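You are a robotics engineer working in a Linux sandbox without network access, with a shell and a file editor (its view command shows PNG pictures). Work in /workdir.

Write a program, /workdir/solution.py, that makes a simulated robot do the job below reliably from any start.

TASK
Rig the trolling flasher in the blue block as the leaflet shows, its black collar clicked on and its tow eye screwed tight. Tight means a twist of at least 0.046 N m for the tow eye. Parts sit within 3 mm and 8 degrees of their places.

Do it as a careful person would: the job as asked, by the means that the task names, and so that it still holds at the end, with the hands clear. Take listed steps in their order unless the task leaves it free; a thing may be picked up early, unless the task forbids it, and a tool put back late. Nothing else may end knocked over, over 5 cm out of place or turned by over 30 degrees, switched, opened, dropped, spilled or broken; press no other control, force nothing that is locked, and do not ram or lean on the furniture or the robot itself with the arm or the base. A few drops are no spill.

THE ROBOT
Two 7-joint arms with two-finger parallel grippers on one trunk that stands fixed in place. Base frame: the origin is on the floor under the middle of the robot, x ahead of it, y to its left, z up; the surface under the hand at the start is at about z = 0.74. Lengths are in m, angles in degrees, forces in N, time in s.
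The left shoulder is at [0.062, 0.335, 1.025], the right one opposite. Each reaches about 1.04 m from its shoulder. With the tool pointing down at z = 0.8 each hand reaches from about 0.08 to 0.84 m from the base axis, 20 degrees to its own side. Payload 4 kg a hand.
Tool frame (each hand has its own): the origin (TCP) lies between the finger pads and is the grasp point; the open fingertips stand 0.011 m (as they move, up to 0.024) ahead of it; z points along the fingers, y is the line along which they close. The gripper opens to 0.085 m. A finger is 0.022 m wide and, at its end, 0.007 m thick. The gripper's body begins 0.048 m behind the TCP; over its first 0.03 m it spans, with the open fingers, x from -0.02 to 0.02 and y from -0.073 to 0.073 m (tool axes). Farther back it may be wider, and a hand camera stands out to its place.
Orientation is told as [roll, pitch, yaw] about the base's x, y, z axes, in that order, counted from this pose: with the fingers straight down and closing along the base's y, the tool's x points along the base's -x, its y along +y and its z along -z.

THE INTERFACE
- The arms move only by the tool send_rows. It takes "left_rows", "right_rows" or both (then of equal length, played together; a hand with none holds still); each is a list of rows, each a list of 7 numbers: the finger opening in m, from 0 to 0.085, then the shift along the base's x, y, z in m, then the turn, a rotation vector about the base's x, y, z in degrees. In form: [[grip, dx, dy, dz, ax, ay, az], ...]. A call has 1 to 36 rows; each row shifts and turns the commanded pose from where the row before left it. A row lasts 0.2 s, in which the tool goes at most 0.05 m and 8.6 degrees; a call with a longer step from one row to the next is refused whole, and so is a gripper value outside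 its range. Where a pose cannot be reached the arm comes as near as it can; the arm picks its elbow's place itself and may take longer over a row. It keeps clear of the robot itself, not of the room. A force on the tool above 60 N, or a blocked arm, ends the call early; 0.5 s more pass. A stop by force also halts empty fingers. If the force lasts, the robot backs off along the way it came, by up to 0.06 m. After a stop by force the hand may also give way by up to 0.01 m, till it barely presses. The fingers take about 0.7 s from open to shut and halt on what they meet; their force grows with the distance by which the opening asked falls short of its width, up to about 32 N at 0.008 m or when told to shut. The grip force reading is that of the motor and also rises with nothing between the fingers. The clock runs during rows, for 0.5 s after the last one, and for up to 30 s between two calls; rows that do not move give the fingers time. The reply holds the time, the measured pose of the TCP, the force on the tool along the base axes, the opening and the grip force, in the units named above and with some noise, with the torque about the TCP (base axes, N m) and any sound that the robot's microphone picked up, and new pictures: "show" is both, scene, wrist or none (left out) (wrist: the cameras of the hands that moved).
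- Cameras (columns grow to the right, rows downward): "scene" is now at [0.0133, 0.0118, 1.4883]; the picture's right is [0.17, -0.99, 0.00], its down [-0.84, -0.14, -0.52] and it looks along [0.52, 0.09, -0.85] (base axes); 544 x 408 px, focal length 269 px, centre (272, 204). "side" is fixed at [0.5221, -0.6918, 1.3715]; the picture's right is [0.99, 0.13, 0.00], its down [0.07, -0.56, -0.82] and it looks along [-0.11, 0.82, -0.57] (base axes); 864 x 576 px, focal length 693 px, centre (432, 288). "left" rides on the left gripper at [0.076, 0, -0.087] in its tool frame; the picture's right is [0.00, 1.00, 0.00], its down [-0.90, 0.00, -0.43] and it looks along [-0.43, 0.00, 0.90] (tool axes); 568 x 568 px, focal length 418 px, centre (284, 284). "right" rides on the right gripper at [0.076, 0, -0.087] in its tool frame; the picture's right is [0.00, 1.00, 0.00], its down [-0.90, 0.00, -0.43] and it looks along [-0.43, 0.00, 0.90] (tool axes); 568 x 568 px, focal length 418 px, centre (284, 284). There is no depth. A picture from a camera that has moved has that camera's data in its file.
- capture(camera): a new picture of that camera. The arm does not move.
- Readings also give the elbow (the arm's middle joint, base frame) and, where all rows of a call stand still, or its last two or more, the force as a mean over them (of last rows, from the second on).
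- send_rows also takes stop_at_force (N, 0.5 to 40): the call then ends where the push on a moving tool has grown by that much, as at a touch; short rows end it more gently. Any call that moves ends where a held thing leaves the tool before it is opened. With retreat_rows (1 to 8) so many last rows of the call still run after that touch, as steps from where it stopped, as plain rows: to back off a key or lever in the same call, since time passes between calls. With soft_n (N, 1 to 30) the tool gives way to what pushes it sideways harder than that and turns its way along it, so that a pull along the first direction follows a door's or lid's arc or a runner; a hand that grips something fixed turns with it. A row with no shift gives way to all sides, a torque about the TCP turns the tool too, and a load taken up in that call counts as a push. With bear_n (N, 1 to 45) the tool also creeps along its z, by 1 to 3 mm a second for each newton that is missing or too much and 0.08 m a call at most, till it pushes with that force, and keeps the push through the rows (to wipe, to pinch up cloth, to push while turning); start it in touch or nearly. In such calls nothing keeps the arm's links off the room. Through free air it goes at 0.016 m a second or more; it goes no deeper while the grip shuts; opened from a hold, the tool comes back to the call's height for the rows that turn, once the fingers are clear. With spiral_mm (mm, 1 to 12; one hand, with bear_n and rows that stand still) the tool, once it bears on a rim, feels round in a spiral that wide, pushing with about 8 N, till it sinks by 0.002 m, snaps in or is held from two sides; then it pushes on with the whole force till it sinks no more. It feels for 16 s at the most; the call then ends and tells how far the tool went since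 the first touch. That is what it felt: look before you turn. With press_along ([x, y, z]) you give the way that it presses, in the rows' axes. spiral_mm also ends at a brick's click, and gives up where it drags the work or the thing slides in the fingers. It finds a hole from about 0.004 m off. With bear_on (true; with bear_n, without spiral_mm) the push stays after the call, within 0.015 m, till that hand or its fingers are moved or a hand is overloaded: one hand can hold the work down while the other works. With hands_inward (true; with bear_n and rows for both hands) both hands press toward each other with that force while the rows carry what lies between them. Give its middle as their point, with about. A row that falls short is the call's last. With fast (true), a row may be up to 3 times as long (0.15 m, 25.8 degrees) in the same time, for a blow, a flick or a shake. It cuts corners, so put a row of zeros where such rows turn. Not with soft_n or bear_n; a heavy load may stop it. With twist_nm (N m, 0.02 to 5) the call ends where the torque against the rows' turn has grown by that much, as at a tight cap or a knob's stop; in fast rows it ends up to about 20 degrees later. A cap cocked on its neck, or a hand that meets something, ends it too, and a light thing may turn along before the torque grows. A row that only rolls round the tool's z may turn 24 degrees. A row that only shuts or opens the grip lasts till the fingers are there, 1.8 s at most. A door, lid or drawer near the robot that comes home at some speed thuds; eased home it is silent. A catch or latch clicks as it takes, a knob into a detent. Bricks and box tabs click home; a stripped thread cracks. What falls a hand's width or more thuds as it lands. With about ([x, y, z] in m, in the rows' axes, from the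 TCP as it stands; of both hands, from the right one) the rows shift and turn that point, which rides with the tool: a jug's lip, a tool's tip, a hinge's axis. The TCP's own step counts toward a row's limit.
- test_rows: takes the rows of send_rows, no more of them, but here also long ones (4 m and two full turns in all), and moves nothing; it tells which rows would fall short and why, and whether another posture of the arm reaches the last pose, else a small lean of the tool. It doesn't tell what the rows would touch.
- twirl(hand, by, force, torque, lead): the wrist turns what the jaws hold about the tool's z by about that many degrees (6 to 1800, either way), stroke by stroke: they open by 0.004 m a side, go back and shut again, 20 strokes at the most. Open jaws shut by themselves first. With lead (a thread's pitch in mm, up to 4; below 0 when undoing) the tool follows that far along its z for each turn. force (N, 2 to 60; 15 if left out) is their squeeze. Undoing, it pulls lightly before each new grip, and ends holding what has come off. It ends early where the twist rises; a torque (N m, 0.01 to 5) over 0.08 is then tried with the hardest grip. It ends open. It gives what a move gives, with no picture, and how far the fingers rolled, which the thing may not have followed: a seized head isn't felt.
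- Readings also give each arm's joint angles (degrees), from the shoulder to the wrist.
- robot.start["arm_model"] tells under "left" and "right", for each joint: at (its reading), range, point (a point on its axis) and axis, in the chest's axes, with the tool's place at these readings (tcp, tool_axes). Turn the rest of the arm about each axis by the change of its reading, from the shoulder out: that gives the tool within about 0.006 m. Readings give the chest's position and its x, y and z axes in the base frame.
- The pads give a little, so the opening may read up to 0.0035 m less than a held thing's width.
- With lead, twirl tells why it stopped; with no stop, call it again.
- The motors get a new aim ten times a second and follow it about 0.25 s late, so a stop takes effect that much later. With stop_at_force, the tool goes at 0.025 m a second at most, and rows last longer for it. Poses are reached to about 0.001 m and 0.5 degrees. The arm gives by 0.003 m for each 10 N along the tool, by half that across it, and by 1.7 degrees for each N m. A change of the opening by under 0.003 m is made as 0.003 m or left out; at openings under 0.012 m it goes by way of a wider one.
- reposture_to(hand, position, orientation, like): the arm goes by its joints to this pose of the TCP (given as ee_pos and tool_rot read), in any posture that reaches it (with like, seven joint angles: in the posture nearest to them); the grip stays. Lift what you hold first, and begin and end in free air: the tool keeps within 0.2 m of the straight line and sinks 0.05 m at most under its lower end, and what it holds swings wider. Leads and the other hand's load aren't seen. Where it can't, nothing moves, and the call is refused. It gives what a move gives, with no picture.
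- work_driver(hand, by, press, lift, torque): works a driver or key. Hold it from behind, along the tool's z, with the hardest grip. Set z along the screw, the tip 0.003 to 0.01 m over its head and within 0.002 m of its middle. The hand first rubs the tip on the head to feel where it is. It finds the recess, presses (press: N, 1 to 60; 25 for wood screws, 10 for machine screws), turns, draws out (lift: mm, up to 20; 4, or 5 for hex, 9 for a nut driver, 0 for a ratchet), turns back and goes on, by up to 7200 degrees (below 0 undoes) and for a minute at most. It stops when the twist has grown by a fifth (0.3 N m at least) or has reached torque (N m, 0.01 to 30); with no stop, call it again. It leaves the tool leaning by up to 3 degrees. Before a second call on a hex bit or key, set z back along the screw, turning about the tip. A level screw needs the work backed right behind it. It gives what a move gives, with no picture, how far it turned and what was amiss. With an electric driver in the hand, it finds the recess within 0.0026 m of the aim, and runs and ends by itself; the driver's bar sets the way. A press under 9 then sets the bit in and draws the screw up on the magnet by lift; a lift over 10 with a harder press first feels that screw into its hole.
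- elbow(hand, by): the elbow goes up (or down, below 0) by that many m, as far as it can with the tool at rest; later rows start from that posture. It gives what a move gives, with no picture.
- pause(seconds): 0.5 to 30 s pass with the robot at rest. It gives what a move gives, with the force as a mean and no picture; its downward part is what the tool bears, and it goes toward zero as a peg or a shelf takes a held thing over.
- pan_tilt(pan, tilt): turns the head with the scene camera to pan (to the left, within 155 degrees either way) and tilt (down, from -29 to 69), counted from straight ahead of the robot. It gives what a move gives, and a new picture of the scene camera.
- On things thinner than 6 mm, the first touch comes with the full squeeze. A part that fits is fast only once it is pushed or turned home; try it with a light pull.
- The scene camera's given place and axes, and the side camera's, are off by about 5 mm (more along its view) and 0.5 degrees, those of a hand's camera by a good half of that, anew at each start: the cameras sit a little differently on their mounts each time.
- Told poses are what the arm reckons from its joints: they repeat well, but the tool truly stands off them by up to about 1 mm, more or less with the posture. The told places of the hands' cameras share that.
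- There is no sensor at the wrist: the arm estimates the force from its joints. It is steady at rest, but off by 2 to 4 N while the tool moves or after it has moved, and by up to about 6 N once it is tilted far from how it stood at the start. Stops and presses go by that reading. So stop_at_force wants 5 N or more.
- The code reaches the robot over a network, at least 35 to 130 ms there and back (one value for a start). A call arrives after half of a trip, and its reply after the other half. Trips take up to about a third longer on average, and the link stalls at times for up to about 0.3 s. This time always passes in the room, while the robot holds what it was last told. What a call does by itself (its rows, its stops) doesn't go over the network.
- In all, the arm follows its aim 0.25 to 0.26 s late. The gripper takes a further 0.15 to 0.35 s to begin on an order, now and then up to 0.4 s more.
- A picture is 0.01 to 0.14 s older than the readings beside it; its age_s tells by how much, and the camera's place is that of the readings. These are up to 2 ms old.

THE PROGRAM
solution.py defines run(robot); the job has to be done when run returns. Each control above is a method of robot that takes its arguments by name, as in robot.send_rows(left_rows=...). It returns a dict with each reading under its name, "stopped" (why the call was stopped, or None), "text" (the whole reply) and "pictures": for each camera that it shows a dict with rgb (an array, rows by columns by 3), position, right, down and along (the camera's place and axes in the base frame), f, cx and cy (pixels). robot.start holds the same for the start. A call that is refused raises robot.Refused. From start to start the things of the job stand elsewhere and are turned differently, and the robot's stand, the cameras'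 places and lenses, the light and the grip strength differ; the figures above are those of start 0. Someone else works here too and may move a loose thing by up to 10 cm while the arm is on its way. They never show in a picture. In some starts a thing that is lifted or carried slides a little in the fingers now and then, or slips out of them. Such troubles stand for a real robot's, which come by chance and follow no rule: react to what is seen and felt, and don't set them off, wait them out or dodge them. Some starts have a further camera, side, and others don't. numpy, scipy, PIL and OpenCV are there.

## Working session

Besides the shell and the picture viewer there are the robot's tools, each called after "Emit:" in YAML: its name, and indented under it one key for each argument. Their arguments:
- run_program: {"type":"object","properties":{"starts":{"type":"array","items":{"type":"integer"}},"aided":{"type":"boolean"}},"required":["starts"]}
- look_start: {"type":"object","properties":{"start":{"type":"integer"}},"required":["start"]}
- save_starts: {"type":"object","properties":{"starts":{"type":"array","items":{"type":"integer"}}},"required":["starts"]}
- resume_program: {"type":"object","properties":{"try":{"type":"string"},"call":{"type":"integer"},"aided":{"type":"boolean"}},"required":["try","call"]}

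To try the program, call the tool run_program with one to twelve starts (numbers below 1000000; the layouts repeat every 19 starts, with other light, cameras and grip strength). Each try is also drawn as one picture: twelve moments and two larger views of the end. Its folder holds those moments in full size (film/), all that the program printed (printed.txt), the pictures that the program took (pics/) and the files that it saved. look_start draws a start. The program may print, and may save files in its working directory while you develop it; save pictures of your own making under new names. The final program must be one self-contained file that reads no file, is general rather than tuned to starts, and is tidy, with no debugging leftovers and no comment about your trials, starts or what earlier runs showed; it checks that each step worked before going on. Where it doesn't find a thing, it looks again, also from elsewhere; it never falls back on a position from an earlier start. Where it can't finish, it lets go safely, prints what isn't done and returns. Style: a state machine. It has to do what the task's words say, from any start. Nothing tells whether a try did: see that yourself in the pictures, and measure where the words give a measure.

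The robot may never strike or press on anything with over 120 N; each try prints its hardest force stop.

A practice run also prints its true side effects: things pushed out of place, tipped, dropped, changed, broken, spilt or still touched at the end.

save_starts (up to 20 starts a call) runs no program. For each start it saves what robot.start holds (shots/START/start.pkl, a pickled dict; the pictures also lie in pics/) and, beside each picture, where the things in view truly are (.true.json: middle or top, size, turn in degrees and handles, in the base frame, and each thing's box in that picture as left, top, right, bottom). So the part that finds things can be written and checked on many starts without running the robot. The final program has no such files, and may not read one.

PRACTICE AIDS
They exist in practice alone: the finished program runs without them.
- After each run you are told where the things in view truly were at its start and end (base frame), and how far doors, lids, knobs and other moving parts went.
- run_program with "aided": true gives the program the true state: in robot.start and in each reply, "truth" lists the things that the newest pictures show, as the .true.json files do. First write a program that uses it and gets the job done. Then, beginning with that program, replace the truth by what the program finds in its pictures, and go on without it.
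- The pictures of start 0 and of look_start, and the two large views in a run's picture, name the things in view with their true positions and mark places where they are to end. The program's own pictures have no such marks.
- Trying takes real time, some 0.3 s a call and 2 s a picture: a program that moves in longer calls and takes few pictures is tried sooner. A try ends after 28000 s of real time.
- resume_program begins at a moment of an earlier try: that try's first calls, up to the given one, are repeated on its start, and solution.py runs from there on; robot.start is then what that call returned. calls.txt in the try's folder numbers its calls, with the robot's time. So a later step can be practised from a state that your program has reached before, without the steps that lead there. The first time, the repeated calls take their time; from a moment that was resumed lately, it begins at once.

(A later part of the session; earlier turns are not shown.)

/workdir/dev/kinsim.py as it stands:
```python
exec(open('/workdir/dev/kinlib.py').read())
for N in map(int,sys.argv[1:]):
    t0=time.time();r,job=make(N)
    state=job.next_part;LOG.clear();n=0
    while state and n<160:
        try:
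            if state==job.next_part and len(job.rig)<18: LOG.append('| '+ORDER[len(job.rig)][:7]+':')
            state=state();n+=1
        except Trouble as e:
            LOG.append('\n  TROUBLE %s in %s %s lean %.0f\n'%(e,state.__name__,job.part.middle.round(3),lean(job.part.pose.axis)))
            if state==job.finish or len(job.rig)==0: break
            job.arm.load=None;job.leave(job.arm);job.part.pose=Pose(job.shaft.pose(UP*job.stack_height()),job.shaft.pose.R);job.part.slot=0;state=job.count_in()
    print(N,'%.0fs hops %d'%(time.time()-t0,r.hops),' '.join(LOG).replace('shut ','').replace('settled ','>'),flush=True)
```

```bash
cd /workdir; cat dev/kinflat.py; cat dev/kinlib.py; cat dev/d32.py; cat dev/d34.py; cat mk.sh; grep -n "class Plan" -A32 src/*.py | head -60
```

```text
"""kinflat.py leaf|star|shaft|steep|base seeds... : planner test for a dropped flat part"""
exec(open('/workdir/dev/replan.py').read().split('if __name__')[0])
what=sys.argv[1]
def forward(job,n):
    while len(job.rig)<n:
        due=sorted([t for t in job.bench.loose if job.is_due(t)],key=lambda t:-job.from_block(t.middle))[0];job.part=due
        if due.shape is SHAFT: due.pose=Pose(job.block.pose(UP*(BLOCK.height-TAB_DEPTH)),job.block.pose.R);job.shaft=due
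        elif due.shape is LEAF: due.slot=len(job.rigged(LEAF));due.pose=job.leaf_seat(due.slot)
        else: due.pose=Pose(job.shaft.pose(UP*job.seat_height()),job.block.pose.R)
        job.count_in()
for seed in map(int,sys.argv[2:]):
    rng=np.random.default_rng(seed);r,job=make(seed%19);b=job.bench
    forward(job,{'star':4,'shaft':0}.get(what,12));n0=len(job.rig)
    part=sorted([t for t in b.loose if job.is_due(t)],key=lambda t:-job.from_block(t.middle))[0];src=part.middle;part.fallen=True
    for _ in range(9999):
        s=rng.uniform(0,1)**2;xy=src*(1-s)+job.block.pose.p*s+np.r_[rng.normal(0,.04,2),0];z=BOARD_Z
        R={'leaf':spin(rng.uniform(0,360))@pitch(90)@spin(rng.choice([90,-90])),'star':spin(rng.uniform(0,90)),'shaft':spin(rng.normal(-90,25))@pitch(91)@spin(90+rng.uniform(-42,42)),
           'steep':spin(rng.uniform(0,360))@turn([rng.uniform(-.7,.7),0,0])@pitch(rng.uniform(40,140)),'base':spin(rng.normal(0,5)+rng.choice([0,180]))@pitch(90)@spin(rng.choice([90,-90]))}[what]
        if what=='base': xy=src+[rng.normal(0,.008),rng.choice([-.0225,.0225]),0];z+=.006
        part.pose=part.shape.resting(R,xy,z);c=b.cloud(part);c=c[c[:,2]>BOARD_Z+.0085*(what=='base')]
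        if b.inset(xy)>.012 and cKDTree(c).query(part.cloud)[0].min()>(.002 if what=='base' else .005) and job.from_block(xy)>.07: break
    job.part=part;job.arm=job.arms[0];print(seed,'n=%d'%n0,end=' ');play(job,job.approach)
"""offline kinematic test of the planner: kinsim.py layouts..."""
exec(open('/workdir/dev/teye.py').read().split("if __name__")[0])
import time
class Sim:
    class Refused(Exception): pass
    def __init__(s,N):
        s.start=pickle.load(open('/workdir/shots/%d/start.pkl'%N,'rb'));s.ch={n:Chain(s.start,n) for n in('left','right')}
        s.q={n:PARKED.copy() for n in s.ch};s.p={n:s.ch[n].forward(s.q[n])[0] for n in s.ch};s.o={n:.085 for n in s.ch};s.hops=0
        s.start={**s.start,**s.reply()}
    def reply(s):
        r=dict(stopped=None,text='heard: snap',t=0)
        for n in s.ch:
            r[n+'_ee_pos']=s.p[n].p;r[n+'_tool_rot']=Rotation.from_matrix(s.p[n].R@FINGERS_DOWN).as_euler('xyz',degrees=True)
            r[n+'_opening']=s.o[n];r[n+'_force']=[0,0,0];r[n+'_joint angles']=s.q[n]
        return r
    def send_rows(s,**kw):
        for n in s.ch:
            for row in kw.get(n+'_rows',[]):
                g=s.p[n].nudged(np.r_[row[1:4],np.radians(row[4:])])
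                for p in spread([s.p[n],g])[1:]:
                    q=s.ch[n].solve(s.q[n],p,12)
                    if q is None or np.any(abs(q)>s.ch[n].limits[:,1]): raise Trouble('row fails %s %s %s'%(n,s.q[n].round(),p.p))
                    s.q[n]=q
                s.p[n]=g;s.o[n]=row[0] if row[0]>0 else s.job.grasp.width
        return s.reply()
    def pause(s,**kw): return s.reply()
    def twirl(s,**kw): return {**s.reply(),'stopped':'torque asked for'}
    def reposture_to(s,hand,position,orientation,like):
        p=Pose(position,Rotation.from_euler('xyz',orientation,degrees=True).as_matrix()@FINGERS_DOWN)
        q=s.ch[hand].solve(np.array(like),p,20);s.hops+=1
        z=min(s.ch[hand].forward(e)[0].p[2] for e in np.linspace(s.q[hand],q,9))
        if z<min(p.p[2],s.p[hand].p[2])-.05: print('   !! sinks');raise s.Refused()
        s.q[hand]=q;s.p[hand]=p;return s.reply()
class V:
    covered=0
    def in_hand(s): return s
def _look(self,*poses,**kw): self.move(*poses,rest=1,**kw);return V()
Arm.look=_look
fit=lambda shape,pose,*a,**k:(pose,1.0)
best_move=lambda shape,pose,*a,**k:pose
Rigger.find_again=lambda self,thing,views:thing.pose
presence=lambda *a:1
HOOD.draw=lambda *a:0;Rigger.measure_foot=lambda *a:None
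Rigger.measure_spinner=lambda self,t,v:t.pose
Rigger.check_rim_hold=lambda *a:None
_low=Rigger.lower
def _lower(self,distance,down=-UP,**k):
    st=sys._getframe(1).f_code.co_name
    if st=='lower_on_shaft' and sys._getframe(2).f_code.co_name=='start_eye': distance-=.009
    elif st in('put_back','set_down'): distance-=.001
    elif st in('stand_shaft',) or k.get('force')==6: distance-=.004
    return _low(self,distance,down,**k)
Rigger.lower=_lower
note=lambda *a:None
LOG=[]
def log(a,tag='',tgt=None):
    if tag in('shut','settled','set down','touch') or tag.startswith(('turned','back','in ','swung','inward')):
        az,t=hand_angles(a.pose.R);LOG.append('%s %s(%d,%d)'%(tag,a.name[0],az,t))
def make(N):
    r=Sim(N);job=r.job=Rigger(r);job.bench=loadb(N);[setattr(t,'measured',False) for t in job.bench.loose];job.block=[t for t in job.bench.fixtures if t.shape is BLOCK][0]
    return r,job

import builtins
def print(*a,**k):
    builtins.print(*a,**k)
    if 'file' not in k: say('!!',*a)
def run(robot):
    robot=Counted(robot)
    if RESUME:
        robot.n=int(RESUME[-7:-3]);job,state=load_state(RESUME,robot);job.get_bearings=state
    else: job=Rigger(robot)
    try: job.run()
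    except SystemExit: pass
    except Exception:
        import traceback;print(traceback.format_exc()[-900:])

LIMIT=1000
def now(self): return max(a.reply['t'] for a in self.arms)
def is_due(self,thing): return thing.kind.name==self.todo[0]
def advance(self,why):
    print('EXPERIMENT',self.todo[0],why,'t',now(self));self.todo=self.todo[1:];self.dropped=False
    self.troubles=self.handlings=0;self.misleading=[];self.useless=[];self.trails={}
def next_part(self):
    if not hasattr(self,'todo'):
        self.rng=np.random.default_rng(int(abs(self.bench.board.p[0])*1e6));self.dropped=False
        self.todo=['leaf','disc star','leaf','leaf','leaf'] if self.rng.random()<.6 else ['disc star','leaf','leaf','leaf','leaf']
        self.shaft=Thing(KINDS['shaft'],self.block.pose)
    if self.troubles>=4:
        k=self.todo[0];advance(self,'GIVEN UP');self.todo=[x for x in self.todo if x!=k]
    if not self.todo or now(self)>LIMIT and not self.dropped or now(self)>LIMIT+250: return self.finish
    due=sorted([t for t in self.bench.loose if self.is_due(t)],key=lambda t:(t.perched,-self.from_block(t.middle)))
    if not due or self.dropped and len(due)<ORDER.count(self.todo[0]): raise Trouble('not to be seen')
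    if self.dropped and due[0].perched: advance(self,'fell back');return self.next_part
    self.part=due[0]
    return self.approach
def place(self):
    if not (self.grasp.final and self.is_due(self.part)): return self.lay_aside()
    arm=self.arm
    note('held',Thing(self.part.kind,arm.held),None,0,[arm.look().in_hand()])
    if self.dropped:
        advance(self,'RECOVERED')
        if not self.todo or not self.is_due(self.part) or now(self)>LIMIT: return self.give_back
    r=self.rng.uniform
    off=[r(-.1,.025),r(.02,.17),0] if self.part.shape is LEAF else [r(-.09,.02),r(-.13,-.03),0]
    self.leave(arm);self.go(arm,arm.aim.shifted(off))
    self.dropped=True;print('DROP',self.part.kind.name,np.round(off,3),'t',now(self))
    arm.load=None
    arm.set_grip(arm.width+.008,rest=3);arm.slide(UP*.02,step=.01);arm.set_grip(0,rest=3)
    arm.lost=arm.pose@arm.held
    raise Trouble('dropped on purpose')
def give_back(self):
    st=self.put_back()
    if st==self.set_down: self.set_down()
    self.part.fallen=self.part.fallen and st==self.set_down
    return self.next_part
Rigger.place=place;Rigger.next_part=next_part;Rigger.is_due=is_due;Rigger.give_back=give_back
_ck=checkpoint
def checkpoint(job,state):
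    _ck(job,state)
    if now(job)>LIMIT+400: raise SystemExit
LIMIT=850
_init=Chart.__init__;FORCE=[0,0]
def init(self,bench,part,cloud,arms):
    _init(self,bench,part,cloud,arms)
    if FORCE[0] and part.flat:
        FORCE[0]=0;print('FORCED DRAG')
        self.tolls=self.tolls[0],np.where(norm(self.shifts)<.055,np.inf,self.tolls[1]);self.turning_sides=lambda:[];self.spots=self.spots[1:]
Chart.__init__=init
_place=Rigger.place
def place2(self):
    try: return _place(self)
    except Trouble:
        FORCE[1]+=1;FORCE[0]=FORCE[1]%2;raise
Rigger.place=place2

import builtins
def print(*a,**k):
    builtins.print(*a,**k)
    if 'file' not in k: say('!!',*a)
def run(robot):
    robot=Counted(robot)
    if RESUME:
        robot.n=int(RESUME[-7:-3]);job,state=load_state(RESUME,robot);job.get_bearings=state
    else: job=Rigger(robot)
    try: job.run()
    except SystemExit: pass
    except Exception:
        import traceback;print(traceback.format_exc()[-900:])


def true_of(self,tag):
    name={'leaf':'rotor leaf'}.get(self.part.kind.name,self.part.kind.name)
    c=[t for t in _T['truth'] if t['name']==name]
    t=min(c,key=lambda t:norm(self.part.middle-t['centre'])) if c else None
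    print(tag,t and (t['centre'],t['yaw'],t['tilt']))
    return t
def place_hand(self,spot,azs,op,tilts=(0,12,-12,25,-25,38,-38)):
    cloud=self.bench.cloud(self.part);cloud=cloud[cloud[:,2]>spot[2]+.002]
    for tilt in tilts:
        for az in sorted(azs,key=lambda a:abs(wrap(a))):
            pose=touching(spot,az,tilt,op)
            if min(self.bench.room(pose.shifted(UP*z),hand_boxes(op),cloud) for z in (0,.015,.03))>.002:
                self.arm.set_grip(op,rest=3)
                if self.go(self.arm,pose.shifted(UP*.03),[pose]): return pose
    raise SystemExit
def trial(self):
    part,arm=self.part,self.arm
    arm.look();t0=true_of(self,'START')
    cl=self.bench.cloud(part);cl=cl[cl[:,2]<BOARD_Z+.008];o=Plan(part.shape,part.pose).outside(cl);print('overlap',o.min(),(o<0).sum())
    sup=cl[o<max(0,o.min()+.001)].mean(0);low=unit((part.middle-sup)*[1,1,0]);print('support',sup,low)
    far=part.cloud[((part.cloud-sup)@low).argmax()];print('far',far)
    for mode,*p in MODES:
        if mode=='drag':
            spot=part.middle+(far-part.middle)*p[0];pose=place_hand(self,spot,azimuth(low)+np.array([90,-90,0,180]),0.0)
            arm.settle(pose.shifted(UP*.008));arm.slide(-UP*.014,step=.0012,stop_at_force=6);log(arm,'touch',pose)
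            arm.press(p[1],-UP);d=.02*heading(azimuth(low)+p[2]);arm.press(p[1],-UP,arm.aim.shifted(d),rest=0);log(arm,'led',pose)
            arm.slide(UP*.01,step=.002);arm.look(arm.aim.shifted(UP*.025),step=.01)
        if mode=='pinch':
            spot=at_height(part.middle-low*p[0],BOARD_Z);pose=place_hand(self,spot,azimuth(low)+np.array([0,180]),.04)
            arm.settle(pose.shifted(UP*.008));arm.slide(-UP*.014,step=.0012,stop_at_force=6);log(arm,'touch',pose)
            arm.slide(UP*.0015);arm.set_grip(p[1],rest=4);log(arm,'shut',pose);print('grip',arm.opening,arm.reply[arm.name+'_finger_force'])
            down=arm.aim;arm.slide(UP*.006,step=.002);arm.look(arm.aim.shifted(UP*.03),step=.008);print('grip',arm.opening)
            t=true_of(self,'LIFTED')
            if t['centre'][2]>.775:
                arm.look(arm.aim.shifted(UP*.06));true_of(self,'HIGH');arm.look(down.shifted(UP*.03));arm.move(down,step=.005)
            arm.set_grip(.04,rest=4);arm.look(arm.aim.shifted(UP*.03),step=.008)
        t=true_of(self,'AFTER %s %s'%(mode,p))
        if norm(np.array(t['centre'])-t0['centre'])>.006: break
    return None
Rigger.slide_part=trial
MODES=[('drag',.7,4,0),('drag',.9,4,0),('drag',.9,10,0),('drag',.9,6,90)]
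#!/bin/bash
# usage: mk.sh [UNTIL] [RESUME file]
cd /workdir
(cat src/*.py dev/dbg.py; echo "UNTIL=${1:-99};RESUME='${2:+/workdir/$2}'"; cat ${DRIVE:-dev/drive.py}) > solution.py
python3 -c "exec(open('/workdir/solution.py').read())"
src/c_shapes.py:176:class Plan:
src/c_shapes.py-177-    """A shape as seen from straight above."""
src/c_shapes.py-178-
src/c_shapes.py-179-    def __init__(self, shape, pose):
src/c_shapes.py-180-        size = int(shape.radius / MM) + 30
src/c_shapes.py-181-        self.corner, drawn = pose(shape.middle)[:2] - size * MM, np.zeros((2 * size, 2 * size), np.uint8)
src/c_shapes.py-182-        for piece in shape.pieces:
src/c_shapes.py-183-            frame = pose @ piece.place
src/c_shapes.py-184-            piece.draw(drawn, lambda points: ((frame(points)[:, :2] - self.corner)[:, ::-1] / MM).astype(np.float32))
src/c_shapes.py-185-        outward, inward = (cv2.distanceTransform(side, cv2.DIST_L2, 5) for side in (1 - drawn, drawn))
src/c_shapes.py-186-        self.distance = (outward - inward) * MM
src/c_shapes.py-187-
src/c_shapes.py-188-    def outside(self, points):
src/c_shapes.py-189-        """How far points lie outside its outline."""
src/c_shapes.py-190-        cells = np.round((points[:, :2] - self.corner) / MM).astype(int)
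src/c_shapes.py-191-        return self.distance[tuple(np.clip(cells, 0, len(self.distance) - 1).T)]
src/c_shapes.py-192-
src/c_shapes.py-193-    def around(self, gap):
src/c_shapes.py-194-        return self.corner + np.argwhere(abs(self.distance - gap) < 0.5 * MM) * MM
src/c_shapes.py-195-
src/c_shapes.py-196-
src/c_shapes.py-197-def star_half_width(out):
src/c_shapes.py-198-    return 90 - np.sqrt(60.1 ** 2 - out ** 2)
src/c_shapes.py-199-
src/c_shapes.py-200-
src/c_shapes.py-201-def leaf_half_width(out):
src/c_shapes.py-202-    return np.sqrt(59.4 ** 2 - out ** 2) - 43.9
src/c_shapes.py-203-
src/c_shapes.py-204-
src/c_shapes.py-205-def star_rim():
src/c_shapes.py-206-    out = np.linspace(-39.3, 39.3, 15)
src/c_shapes.py-207-    return np.concatenate([np.c_[star_half_width(out), out] @ spin(angle)[:2, :2].T for angle in (0, 90, 180, 270)])
src/c_shapes.py-208-
```

```bash
cd /workdir; cat dev/tboard2.py; cat src/e2_survey.py | sed -n 1,320p
```

```text
exec(open('/workdir/dev/env.py').read())
import hashlib,time
for d in sorted(glob.glob('/workdir/runs/032_start*'))+sorted(glob.glob('/workdir/runs/024_start8[1-4]')):
    cks=sorted(glob.glob(d+'/ck_*.st'))
    class R: pass
    try: job,_=load_state(cks[1],None)
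    except Exception as e: print(d,e);continue
    b0=job.bench.board;seen=set();out=[]
    for f in sorted(glob.glob(d+'/v*a_survey_*.png')):
        h=hashlib.md5(open(f,'rb').read()).hexdigest()
        if h in seen: continue
        seen.add(h);views=[loadv(g) for g in sorted(glob.glob(f.replace('a_survey','?_survey')))]
        t0=time.time();board=best_move(BOARD,b0,views,shifts(*LEVEL*0.03));board,sh=fit(BOARD,board,views,[0.01,0.01,0.0001],[0.01,0.01,2])
        out.append('%d:[%.1f %.1f %.2f|%.1f s%.2f]'%(len(views),*((board.p-b0.p)[:2]/MM),board.yaw-b0.yaw,norm(board(BOARD.corners)-b0(BOARD.corners)).max()/MM,sh))
    print(d[-12:],' '.join(out),'%.1fs'%(time.time()-t0),flush=True)


# ---------------------------------------------------------------- finding things

def tints(rgb):
    """Log ratios of red to green and of green to blue, and log brightness."""
    r, g, b = np.moveaxis(np.log(np.asarray(rgb, np.float32) + 6), -1, 0)
    return np.stack([r - g, g - b, (r + g + b) / 3], -1)


def fixed_view(picture):
    return View(picture, Pose(picture["position"], np.array([picture[axis] for axis in ("right", "down", "along")]).T))


def find_board(view):
    """Roughly where the board lies: the patch of its size that is warmest against what is round it."""
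    cell = 0.005
    x, y = np.mgrid[0:1.1:cell, -0.9:0.9:cell]
    uv = view.project(np.dstack([x, y, np.full_like(x, BOARD_Z)]))
    tint = tints(sample(view.rgb, uv))
    warmth = tint[..., 0] + tint[..., 1]
    seen = view.contains(uv)
    warmth = np.clip(warmth - np.median(warmth[seen]), -0.25, 0.35) * seen
    size = tuple(np.round(BOARD.corners.max(0)[1::-1] * 2 / cell).astype(int))
    wider = (size[0] + 12, size[1] + 12)
    best = (-np.inf, None)
    for yaw in range(-20, 21, 2):
        to_grid = cv2.getRotationMatrix2D((x.shape[1] / 2, x.shape[0] / 2), yaw, 1)
        turned = cv2.warpAffine(warmth, to_grid, x.shape[::-1], flags=cv2.WARP_INVERSE_MAP)
        merit = 2 * cv2.boxFilter(turned, -1, size, normalize=False) - cv2.boxFilter(turned, -1, wider, normalize=False)
        row, column = np.unravel_index(merit.argmax(), merit.shape)
        if merit.max() > best[0]:
            column, row = to_grid @ [column, row, 1]
            best = merit.max(), Pose([x[0, 0] + row * cell, y[0, 0] + column * cell, BOARD_Z], spin(yaw))
    return best[1]


HUES = {"wood": (0.0, 0.0, 0.035, 0.04), "brown": (0.15, 0.05, 0.07, 0.08), "table": (-0.32, -0.18, 0.04, 0.04),
        "grey": (-0.12, -0.22, 0.055, 0.07), "blue": (-0.29, -0.43, 0.045, 0.05), "orange": (0.53, 0.3, 0.11, 0.25),
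        "red": (1.0, -0.08, 0.25, 0.12), "green": (-0.62, 0.6, 0.17, 0.22), "brass": (0.03, 0.55, 0.09, 0.22)}


def colour_maps(view, board):
    """How likely each pixel has each colour. Hues are means and spreads of the tints, counted from the board's."""
    tint = tints(cv2.GaussianBlur(view.rgb, (0, 0), 0.6))
    on_board = (BOARD.draw(view, board) > 0) & (view.covered == 0)
    a, b, light = np.moveaxis(tint - np.median(tint[on_board] if on_board.any() else tint[0], axis=0), -1, 0)
    odds = {name: (1 + (((a - a0) / da) ** 2 + ((b - b0) / db) ** 2) / 8) ** -5 / np.sqrt(da * db)
            for name, (a0, b0, da, db) in HUES.items()}
    total = sum(odds.values())
    maps = {name: (each / total).astype(np.float32) for name, each in odds.items()}
    blurred_rim = cv2.morphologyEx(BOARD.draw(view, board), cv2.MORPH_GRADIENT, np.ones((3, 3))) > 0
    maps["grey"][blurred_rim] *= 0.5
    maps["silver"] = maps["grey"] + maps["wood"] * np.clip((-a / 2 - b - 0.07) / 0.05, 0, 1) * ~blurred_rim
    maps["white"] = maps["grey"] * np.clip((light + 0.7) / 0.3, 0, 1)
    maps["black"] = maps["grey"] * np.clip((-0.3 - light) / 0.3, 0, 1)
    maps["paper"] = (1 - maps["table"]) * (view.hit(view.pixels(), BOARD_Z)[..., 0] > board.p[0] + 0.155)
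    maps["foreign"] = 1 - maps["wood"] - maps["brown"] - maps["table"] - maps["blue"]
    return maps


def some(points, count):
    return points[np.random.default_rng(0).permutation(len(points))[:count]]


def probes(shape, R):
    """Points of a shape that has these axes, and points just outside its plan; from the floor under its middle."""
    pose = shape.resting(R, np.zeros(3), 0.0)
    face = shape.showing(R)
    cloud, plan, inner = pose(face.cloud), Plan(face, pose), []
    for piece in face.pieces:
        points = (pose @ piece.place)(piece.cloud())
        depths = -plan.outside(points)
        inner.append(points[depths >= min(1.99 * MM, depths.max() / 2, depths.max())])
    around = some(plan.around(3 * MM), 80)
    nearest = norm(around[:, None] - cloud[:, :2]).argmin(1)
    return some(np.concatenate(inner), 80), np.c_[around, cloud[nearest, 2]], cloud


class Search:
    """Looks for things in some pictures, over a patch of the bench that is cut into cells."""

    LAYER, LAYERS = 4 * MM, 27

    def __init__(self, bench, views, middle, half, cell, misleading=()):
        self.bench, self.views, self.cell = bench, [copy.copy(view) for view in views], cell
        self.misleading, self.trail = misleading, None
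        self.maps = [colour_maps(view, bench.board) for view in views]
        for view in self.views:
            view.bench, view.covered = bench, view.covered | bench.off_table(view.hit(view.pixels(), TABLE_Z))
        self.corner, self.counts = middle[:2] - half, (2 * np.broadcast_to(half, 2) / cell).astype(int)
        self.spots = np.c_[self.corner + cell * np.argwhere(np.ones(self.counts)), np.zeros(self.counts.prod())]
        self.floor = np.where(bench.inset(self.spots) > 2 * MM, BOARD_Z, TABLE_Z).reshape(self.counts)

    def explain(self, *bodies):
        """Takes the pixels of known things out of the search."""
        for view, body in itertools.product(self.views, bodies):
            if view.camera.local(body.pose(body.shape.corners))[:, 2].min() > 0.01:
                view.covered = view.covered | cv2.dilate(body.shape.draw(view, body.pose), np.ones((5, 5), np.uint8))

    def explain_room(self):
        """Takes wide grey or blue areas beside the board out of the search."""
        for view, maps in zip(self.views, self.maps):
            size = int(0.032 * view.f / (view.camera.p[2] - TABLE_Z)) | 1
            beside = (maps["grey"] + maps["blue"] > 0.5) & (BOARD.draw(view, self.bench.board) == 0)
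            wide = cv2.blur(beside.astype(np.float32), (size, size)) > 0.9
            view.covered = view.covered | cv2.dilate(wide.astype(np.uint8), np.ones((size + 4, size + 4), np.uint8))

    def volume(self, colour):
        """For each cell at each height, how much the pictures agree that it has a colour."""
        sums = np.zeros((self.LAYERS, *self.counts, 2), np.float32)
        for view, maps in zip(self.views, self.maps):
            seen = np.dstack([maps[colour], np.ones_like(maps[colour])]) * (view.covered == 0)[..., None]
            lens = np.array([[view.f, 0, view.centre[0]], [0, view.f, view.centre[1]], [0, 0, 1]]) @ view.camera.R.T
            beside = seen * (1 - BOARD.draw(view, self.bench.board))[..., None]
            for k, z in enumerate(TABLE_Z + self.LAYER * np.arange(self.LAYERS)):
                grid = np.c_[[0, self.cell, 0], [self.cell, 0, 0], at_height(self.corner, z) - view.camera.p]
                source, flags = seen if z > BOARD_Z - 3 * MM else beside, cv2.WARP_INVERSE_MAP | cv2.INTER_LINEAR
                sums[k] += cv2.warpPerspective(source, lens @ grid, self.counts[::-1].tolist(), flags=flags)
        return sums[..., 0] / (sums[..., 1] + 0.15)

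    def cells(self, spots, points):
        index = np.round((spots[:, None, :2] + points[:, :2] - self.corner) / self.cell).astype(int)
        return np.clip(index[..., 0], 0, self.counts[0] - 1), np.clip(index[..., 1], 0, self.counts[1] - 1)

    def read(self, volume, spots, heights, points):
        layer = np.round((heights[:, None] + points[:, 2] - TABLE_Z) / self.LAYER).astype(int)
        return volume[(np.clip(layer, 0, self.LAYERS - 1), *self.cells(spots, points))]

    def best_place(self, kind, way, spots, inside, outside):
        """Where a part that lies in a certain way agrees best with the colours: the merit and the pose."""
        inner, around, cloud = probes(kind.shape, way.R)
        low = np.r_[some(cloud[cloud[:, 2] < BOARD_Z - TABLE_Z], 150), np.zeros((1, 3))]

        def ground(spots):
            return self.bench.floor(spots) if way.downhill is None else np.full(len(spots), TABLE_Z)

        floor = ground(spots) + way.lift
        rough = (self.read(inside, spots, floor, inner[:12]).mean(1)
                 - self.read(outside, spots, floor, around[::8]).mean(1))
        spots = spots[np.argsort(-rough)[:400]]
        for step in min(kind.shape.radius, 0.064) * np.array([1 / 8, 1 / 16, 1 / 32, 0, 0]):
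            floor = (self.floor[self.cells(spots, low)] - low[:, 2]).max(1)
            steady = abs(floor - ground(spots)) < 4 * MM
            floor += way.lift
            merit = (self.read(inside, spots, floor, inner).mean(1)
                     * (1 - self.read(outside, spots, floor, around).mean(1)))
            merit *= steady * self.trust(spots)
            best = merit.argmax()
            found = merit[best], kind.shape.resting(way.R, spots[best], floor[best])
            spots = spots[best] + np.mgrid[-3:4, -3:4, 0:1].reshape(3, -1).T * max(step, self.cell / 2)
        return found

    def trust(self, spots):
        """Less for places where a closer look has shown nothing, and for those far from the trail of a lost part."""
        doubts = [norm((spots - place)[..., :2]) < 0.015 for place in self.misleading]
        if self.trail is not None:
            doubts.append(np.min([norm((spots - place)[..., :2]) for place in self.trail], axis=0) > 0.16)
        return 0.6 ** np.sum(doubts, axis=0)

    def guesses(self, kind, fallen):
        """For each way that a part may lie: the merit of its best place, the pose there and the odds of that way."""
        radius, inside, outside = kind.shape.radius, self.volume(kind.colour), self.volume(kind.unlike) ** 2
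        layers = int((kind.shape.height + kind.perch) / self.LAYER) + 7
        near = cv2.dilate(inside[:layers].max(0), np.ones((int(min(radius, 0.04) / self.cell) | 1,) * 2)) > 0.5
        spots, found = self.spots[near.ravel()], []
        for way in fallen_ways(kind) if fallen and kind.perch else usual_ways(kind, self.bench.board):
            places = spots[self.bench.inset(spots) > 0.02] if way.lift else spots
            if way.downhill is not None:
                reach = way.downhill * radius
                places = spots[(self.bench.inset(spots + reach) < 0) & (self.bench.inset(spots - reach) > 0)]
            if len(places):
                found.append((*self.best_place(kind, way, places, inside, outside), way.odds))
        return sorted(found, key=lambda guess: -guess[0] * guess[2])

    def agreement(self, kind, pose):
        """How well a part's outline encloses its colour, with bare ground round it. A bright part mirrors some wood."""
        shape, sums = kind.shape.showing(pose.R), np.full((2, 2), 1e-6)
        for view, maps in zip(self.views, self.maps):
            uv = view.project(pose(shape.corners))
            gap = int(min(2.5 * MM * view.f / norm(pose.p - view.camera.p), 10)) + 2
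            low, high = (np.clip(corner, 0, view.size).astype(int) for corner in (uv.min(0) - gap, uv.max(0) + gap + 1))
            if np.all(high > low):
                crop, blank = np.s_[low[1]:high[1], low[0]:high[0]], np.zeros((high - low)[::-1], np.uint8)
                inside, free = shape.draw(view, pose, blank.copy(), low), view.covered[crop] == 0
                if pose(shape.corners)[:, 2].min() < BOARD_Z - 0.008 and self.bench.inset(pose(shape.middle)) < 0:
                    free &= BOARD.draw(view, self.bench.board, blank, low) == 0
                away = cv2.distanceTransform(1 - inside, cv2.DIST_L2, 3)
                for k, (zone, likely) in enumerate(((away == 0, maps[kind.colour][crop]),
                                                    ((away > 1) & (away <= gap), 1 - maps[kind.unlike][crop] ** 2))):
                    sums[k] += likely[zone & free].sum(), (zone & free).sum()
        enclosed, bare = sums[:, 0] / (sums[:, 1] + 3)
        return min(enclosed / 0.65, 0.9) * bare if shape.face else enclosed * bare

    def rate(self, kind, pose, odds=1.0, loose=False):
        """Fits a guess to the pictures; gives how well it then agrees with them, and its pose.

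        A part that is level is kept so, unless it is let loose.
        """
        close = self.cell < 1.5 * MM
        level = not loose and (abs(pose.R[2]).max() if kind.perch else abs(pose.axis[2])) > 0.999
        if kind.shape is SHAFT:
            pose = best_move(SHAFT, pose, self.views, shifts(pose.axis * 0.025, np.cross(UP, pose.axis) * 0.002))
        elif close if kind.shape.radius > 0.02 else lean(pose.axis) < 1:
            pose = best_move(kind.shape.showing(pose.R), pose, self.views, shifts(*LEVEL * 0.004))
        shift = np.array([2, 2, 3 if kind.perch and not level else 1]) * MM
        for _ in range(2 if kind.perch and not level else 1):
            pose, share = fit(kind.shape.showing(pose.R), pose, self.views, shift, [0.01, 0.01, 5] if level else 6,
                              (9, 6, 4, 2, 2) if close else (4, 3, 2, 2))
        return odds * self.trust(pose(kind.shape.middle)) * np.sqrt(share * self.agreement(kind, pose)), pose

    def find(self, kind, fallen=False, known=()):
        """The most likely part of a kind, which may still be at a known pose; and how well it fits the pictures."""
        guesses = self.guesses(kind, fallen)
        count = 60 if self.cell < 1.5 * MM else 30 if fallen else 8
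        tries = [(pose, odds) for k, (merit, pose, odds) in enumerate(guesses)
                 if merit > 0.6 * guesses[0][0] and (k < count or odds == 1 and k < 3 * count)]
        rated = [self.rate(kind, *each) for each in tries + [(pose, 0.95) for pose in known]]
        if not rated:
            return None, 0.0
        quality, pose = max(rated, key=lambda each: each[0])
        if fallen and kind.shape is SHAFT:
            quality, pose = max((self.rate(kind, end @ Pose(R=spin(roll))) for end in (pose, reversed_pose(SHAFT, pose))
                                 for roll in (0, 45, 90, 135)), key=lambda each: each[0])
        elif fallen:
            quality, pose = max((quality, pose), self.rate(kind, pose, 0.9, loose=True), key=lambda each: each[0])
        return Thing(kind, self.at_rest(kind, pose), fallen), quality

    def at_rest(self, kind, pose):
        """A tapered part that lies on the open board leans as its shape makes it."""
        middle = pose(kind.shape.middle)
        if kind.lying == 90 or abs(lean(pose.axis) - kind.lying) > 10 or self.bench.inset(middle) < 0.01:
            return pose
        axes = swing(pose.axis, tipped(azimuth(pose.axis), kind.lying)[:, 2]) @ pose.R
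        return fit(kind.shape, kind.shape.resting(axes, middle, BOARD_Z), self.views,
                   [0.002, 0.002, 0.0005], [0.01, 0.01, 5], (3, 2, 2))[0]

    def find_anywhere(self, kind, fallen=False):
        """Like find, but a doubtful match has to hold its own against the best ones elsewhere."""
        options, misleading = [self.find(kind, fallen)], self.misleading
        while len(options) < 3 and 0 < options[-1][1] < kind.sure + 0.15:
            self.misleading = [*self.misleading, options[-1][0].middle]
            options.append(self.find(kind, fallen))
        self.misleading = misleading
        return max(options, key=lambda option: option[1])


# A way to lie: the part's axes, how likely that is, how high something holds it up, and where it leans off the board.
Way = collections.namedtuple("Way", "R odds lift downhill", defaults=(1, 0.0, None))


def usual_ways(kind, board):
    """The ways a part may be found: on its stand if it has one, else on its foot, on its side or leaning."""
    shape = kind.shape
    if shape is SHAFT:
        return [Way(spin(board.yaw + yaw) @ pitch(90), lift=kind.perch) for yaw in range(0, 360, 90)]
    yaws = {STAR: range(0, 90, 6), CARRIER: range(0, 90, 9), EYE: range(0, 180, 45), BLOCK: (0, 90),
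            LEAFLET: range(-30, 31, 2)}.get(shape, (0,))
    upright = [spin(board.yaw + yaw) for yaw in yaws]
    ways = [Way(R, lift=kind.perch) for R in upright]
    if shape not in (STAR, BLOCK, LEAF, LEAFLET):
        rolls = {EYE: {90: 0.99, 45: 0.9, 135: 0.9, 0: 0.9}, CARRIER: {45: 0.9}}.get(shape, {0: 0.9})
        headings = range(0, 180 if kind.reversible else 360, 5 if shape is TUBE else 15)
        for yaw, angle, roll in itertools.product(headings, {90, kind.lying}, rolls):
            ways.append(Way(spin(yaw) @ pitch(angle) @ spin(roll), rolls[roll]))
    if shape in (CARRIER, HOOD, COLLAR):
        for side, angle, R in itertools.product(board.yaw + np.arange(0, 360, 90), (15, 25, 35), upright):
            ways.append(Way(tipped(side, angle) @ R, 0.95, downhill=heading(side)))
    return ways


def fallen_ways(kind):
    """The ways a part that belongs on a stand may lie once it has been dropped."""
    if kind.shape is SHAFT:
        return [Way(spin(yaw) @ pitch(angle), lift=lift * MM)
                for yaw in range(0, 360, 2) for angle, lift in ((90, 0), (90, 8), (90, 22), (83, 0), (97, 0))]
    if kind.shape is STAR:
        ways = [Way(spin(yaw), lift=lift) for yaw in range(0, 90, 6) for lift in (0, kind.perch)]
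        return ways + [Way(tipped(side, angle) @ spin(yaw), 0.9, lift * MM) for yaw in range(0, 90, 10)
                       for side in range(0, 360, 45) for angle, lift in ((12, 0), (24, 0), (15, 10))]
    lies = [(90, 0, 1), (90, 21, 0.9)] + [(roll, 0, 0.9) for roll in (0, 30, 60, 120, 150)]
    ways = [Way(spin(yaw) @ pitch(90) @ spin(roll), odds, lift * MM)
            for yaw in range(0, 180, 9) for roll, lift, odds in lies]
    return ways + [Way(spin(yaw) @ pitch(angle) @ spin(90), 0.9) for yaw in range(0, 360, 12) for angle in (75, 55, 30)]


def fit_fallen_shaft(prior, views):
    """Measures a shaft that has been dropped; its tab tells how it is rolled."""
    spot = UP * KINDS["shaft"].hold
    pose = best_move(SHAFT, prior, views, shifts(prior.axis * 0.015, np.cross(UP, prior.axis) * 0.004))
    pose = fit(SHAFT, pose, views, 0.003, 2, pivot=spot)[0]
    rolls = [fit(TAB, pose @ Pose(R=spin(roll)), views, 0.0007, 4, (4, 3, 2, 2)) for roll in range(0, 180, 15)]
    tab = max(rolls, key=lambda each: each[1])[0]
    return fit(SHAFT, Pose(tab.p, swing(tab.axis, pose.axis) @ tab.R), views, 0.001, 1, (3, 2, 2), pivot=spot)


def presence(thing, view, board):
    """How plainly a picture shows a thing at its pose, by its edges and its colour."""
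    shape = thing.shape.showing(thing.pose.R)
    pose, share = fit(shape, thing.pose, [view], [0.0007, 0.0007, 0.001], [1, 1, 4])
    inside = (shape.draw(view, pose) > 0) & (view.covered == 0)
    return share * colour_maps(view, board)[thing.kind.colour][inside].sum() / (inside.sum() + 1)


def read_leaf(pose, views):
    """Turns a leaf's frame so that x is toward its smooth edge and y is its printed face.

    That face has a stripe along the smooth edge; from the other face the jagged edge looks rough.
    """
    angles, radii = np.radians(np.linspace(-32, 32, 130)), 59.4 - np.array([[-0.5], [0.5], [3.6], [8]])
    stripe, rough = np.zeros(2), np.zeros(2)
    for k, side in enumerate((1, -1)):
        points = pose(np.dstack([side * (radii * np.cos(angles) - 43.9), 0 * radii * angles,
                                 40 + radii * np.sin(angles)]) * MM)
        red = np.concatenate([np.log(sample(view.rgb, view.project(points))[..., 0] + 6.0) for view in views], axis=1)
        stripe[k], rough[k] = np.median(red[3] - red[2]), np.median(abs(red[:2, 4:] - red[:2, :-4]).max(0))
    printed = stripe.max() > 0.25
    x = np.array([1, -1])[stripe.argmax() if printed else rough.argmin()]
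    y = np.sign(pose.local(views[0].camera.p)[1]) * (1 if printed else -1)
    return pose @ Pose(LEAF.middle, np.diag([x, y, x * y])) @ Pose(-LEAF.middle)
```

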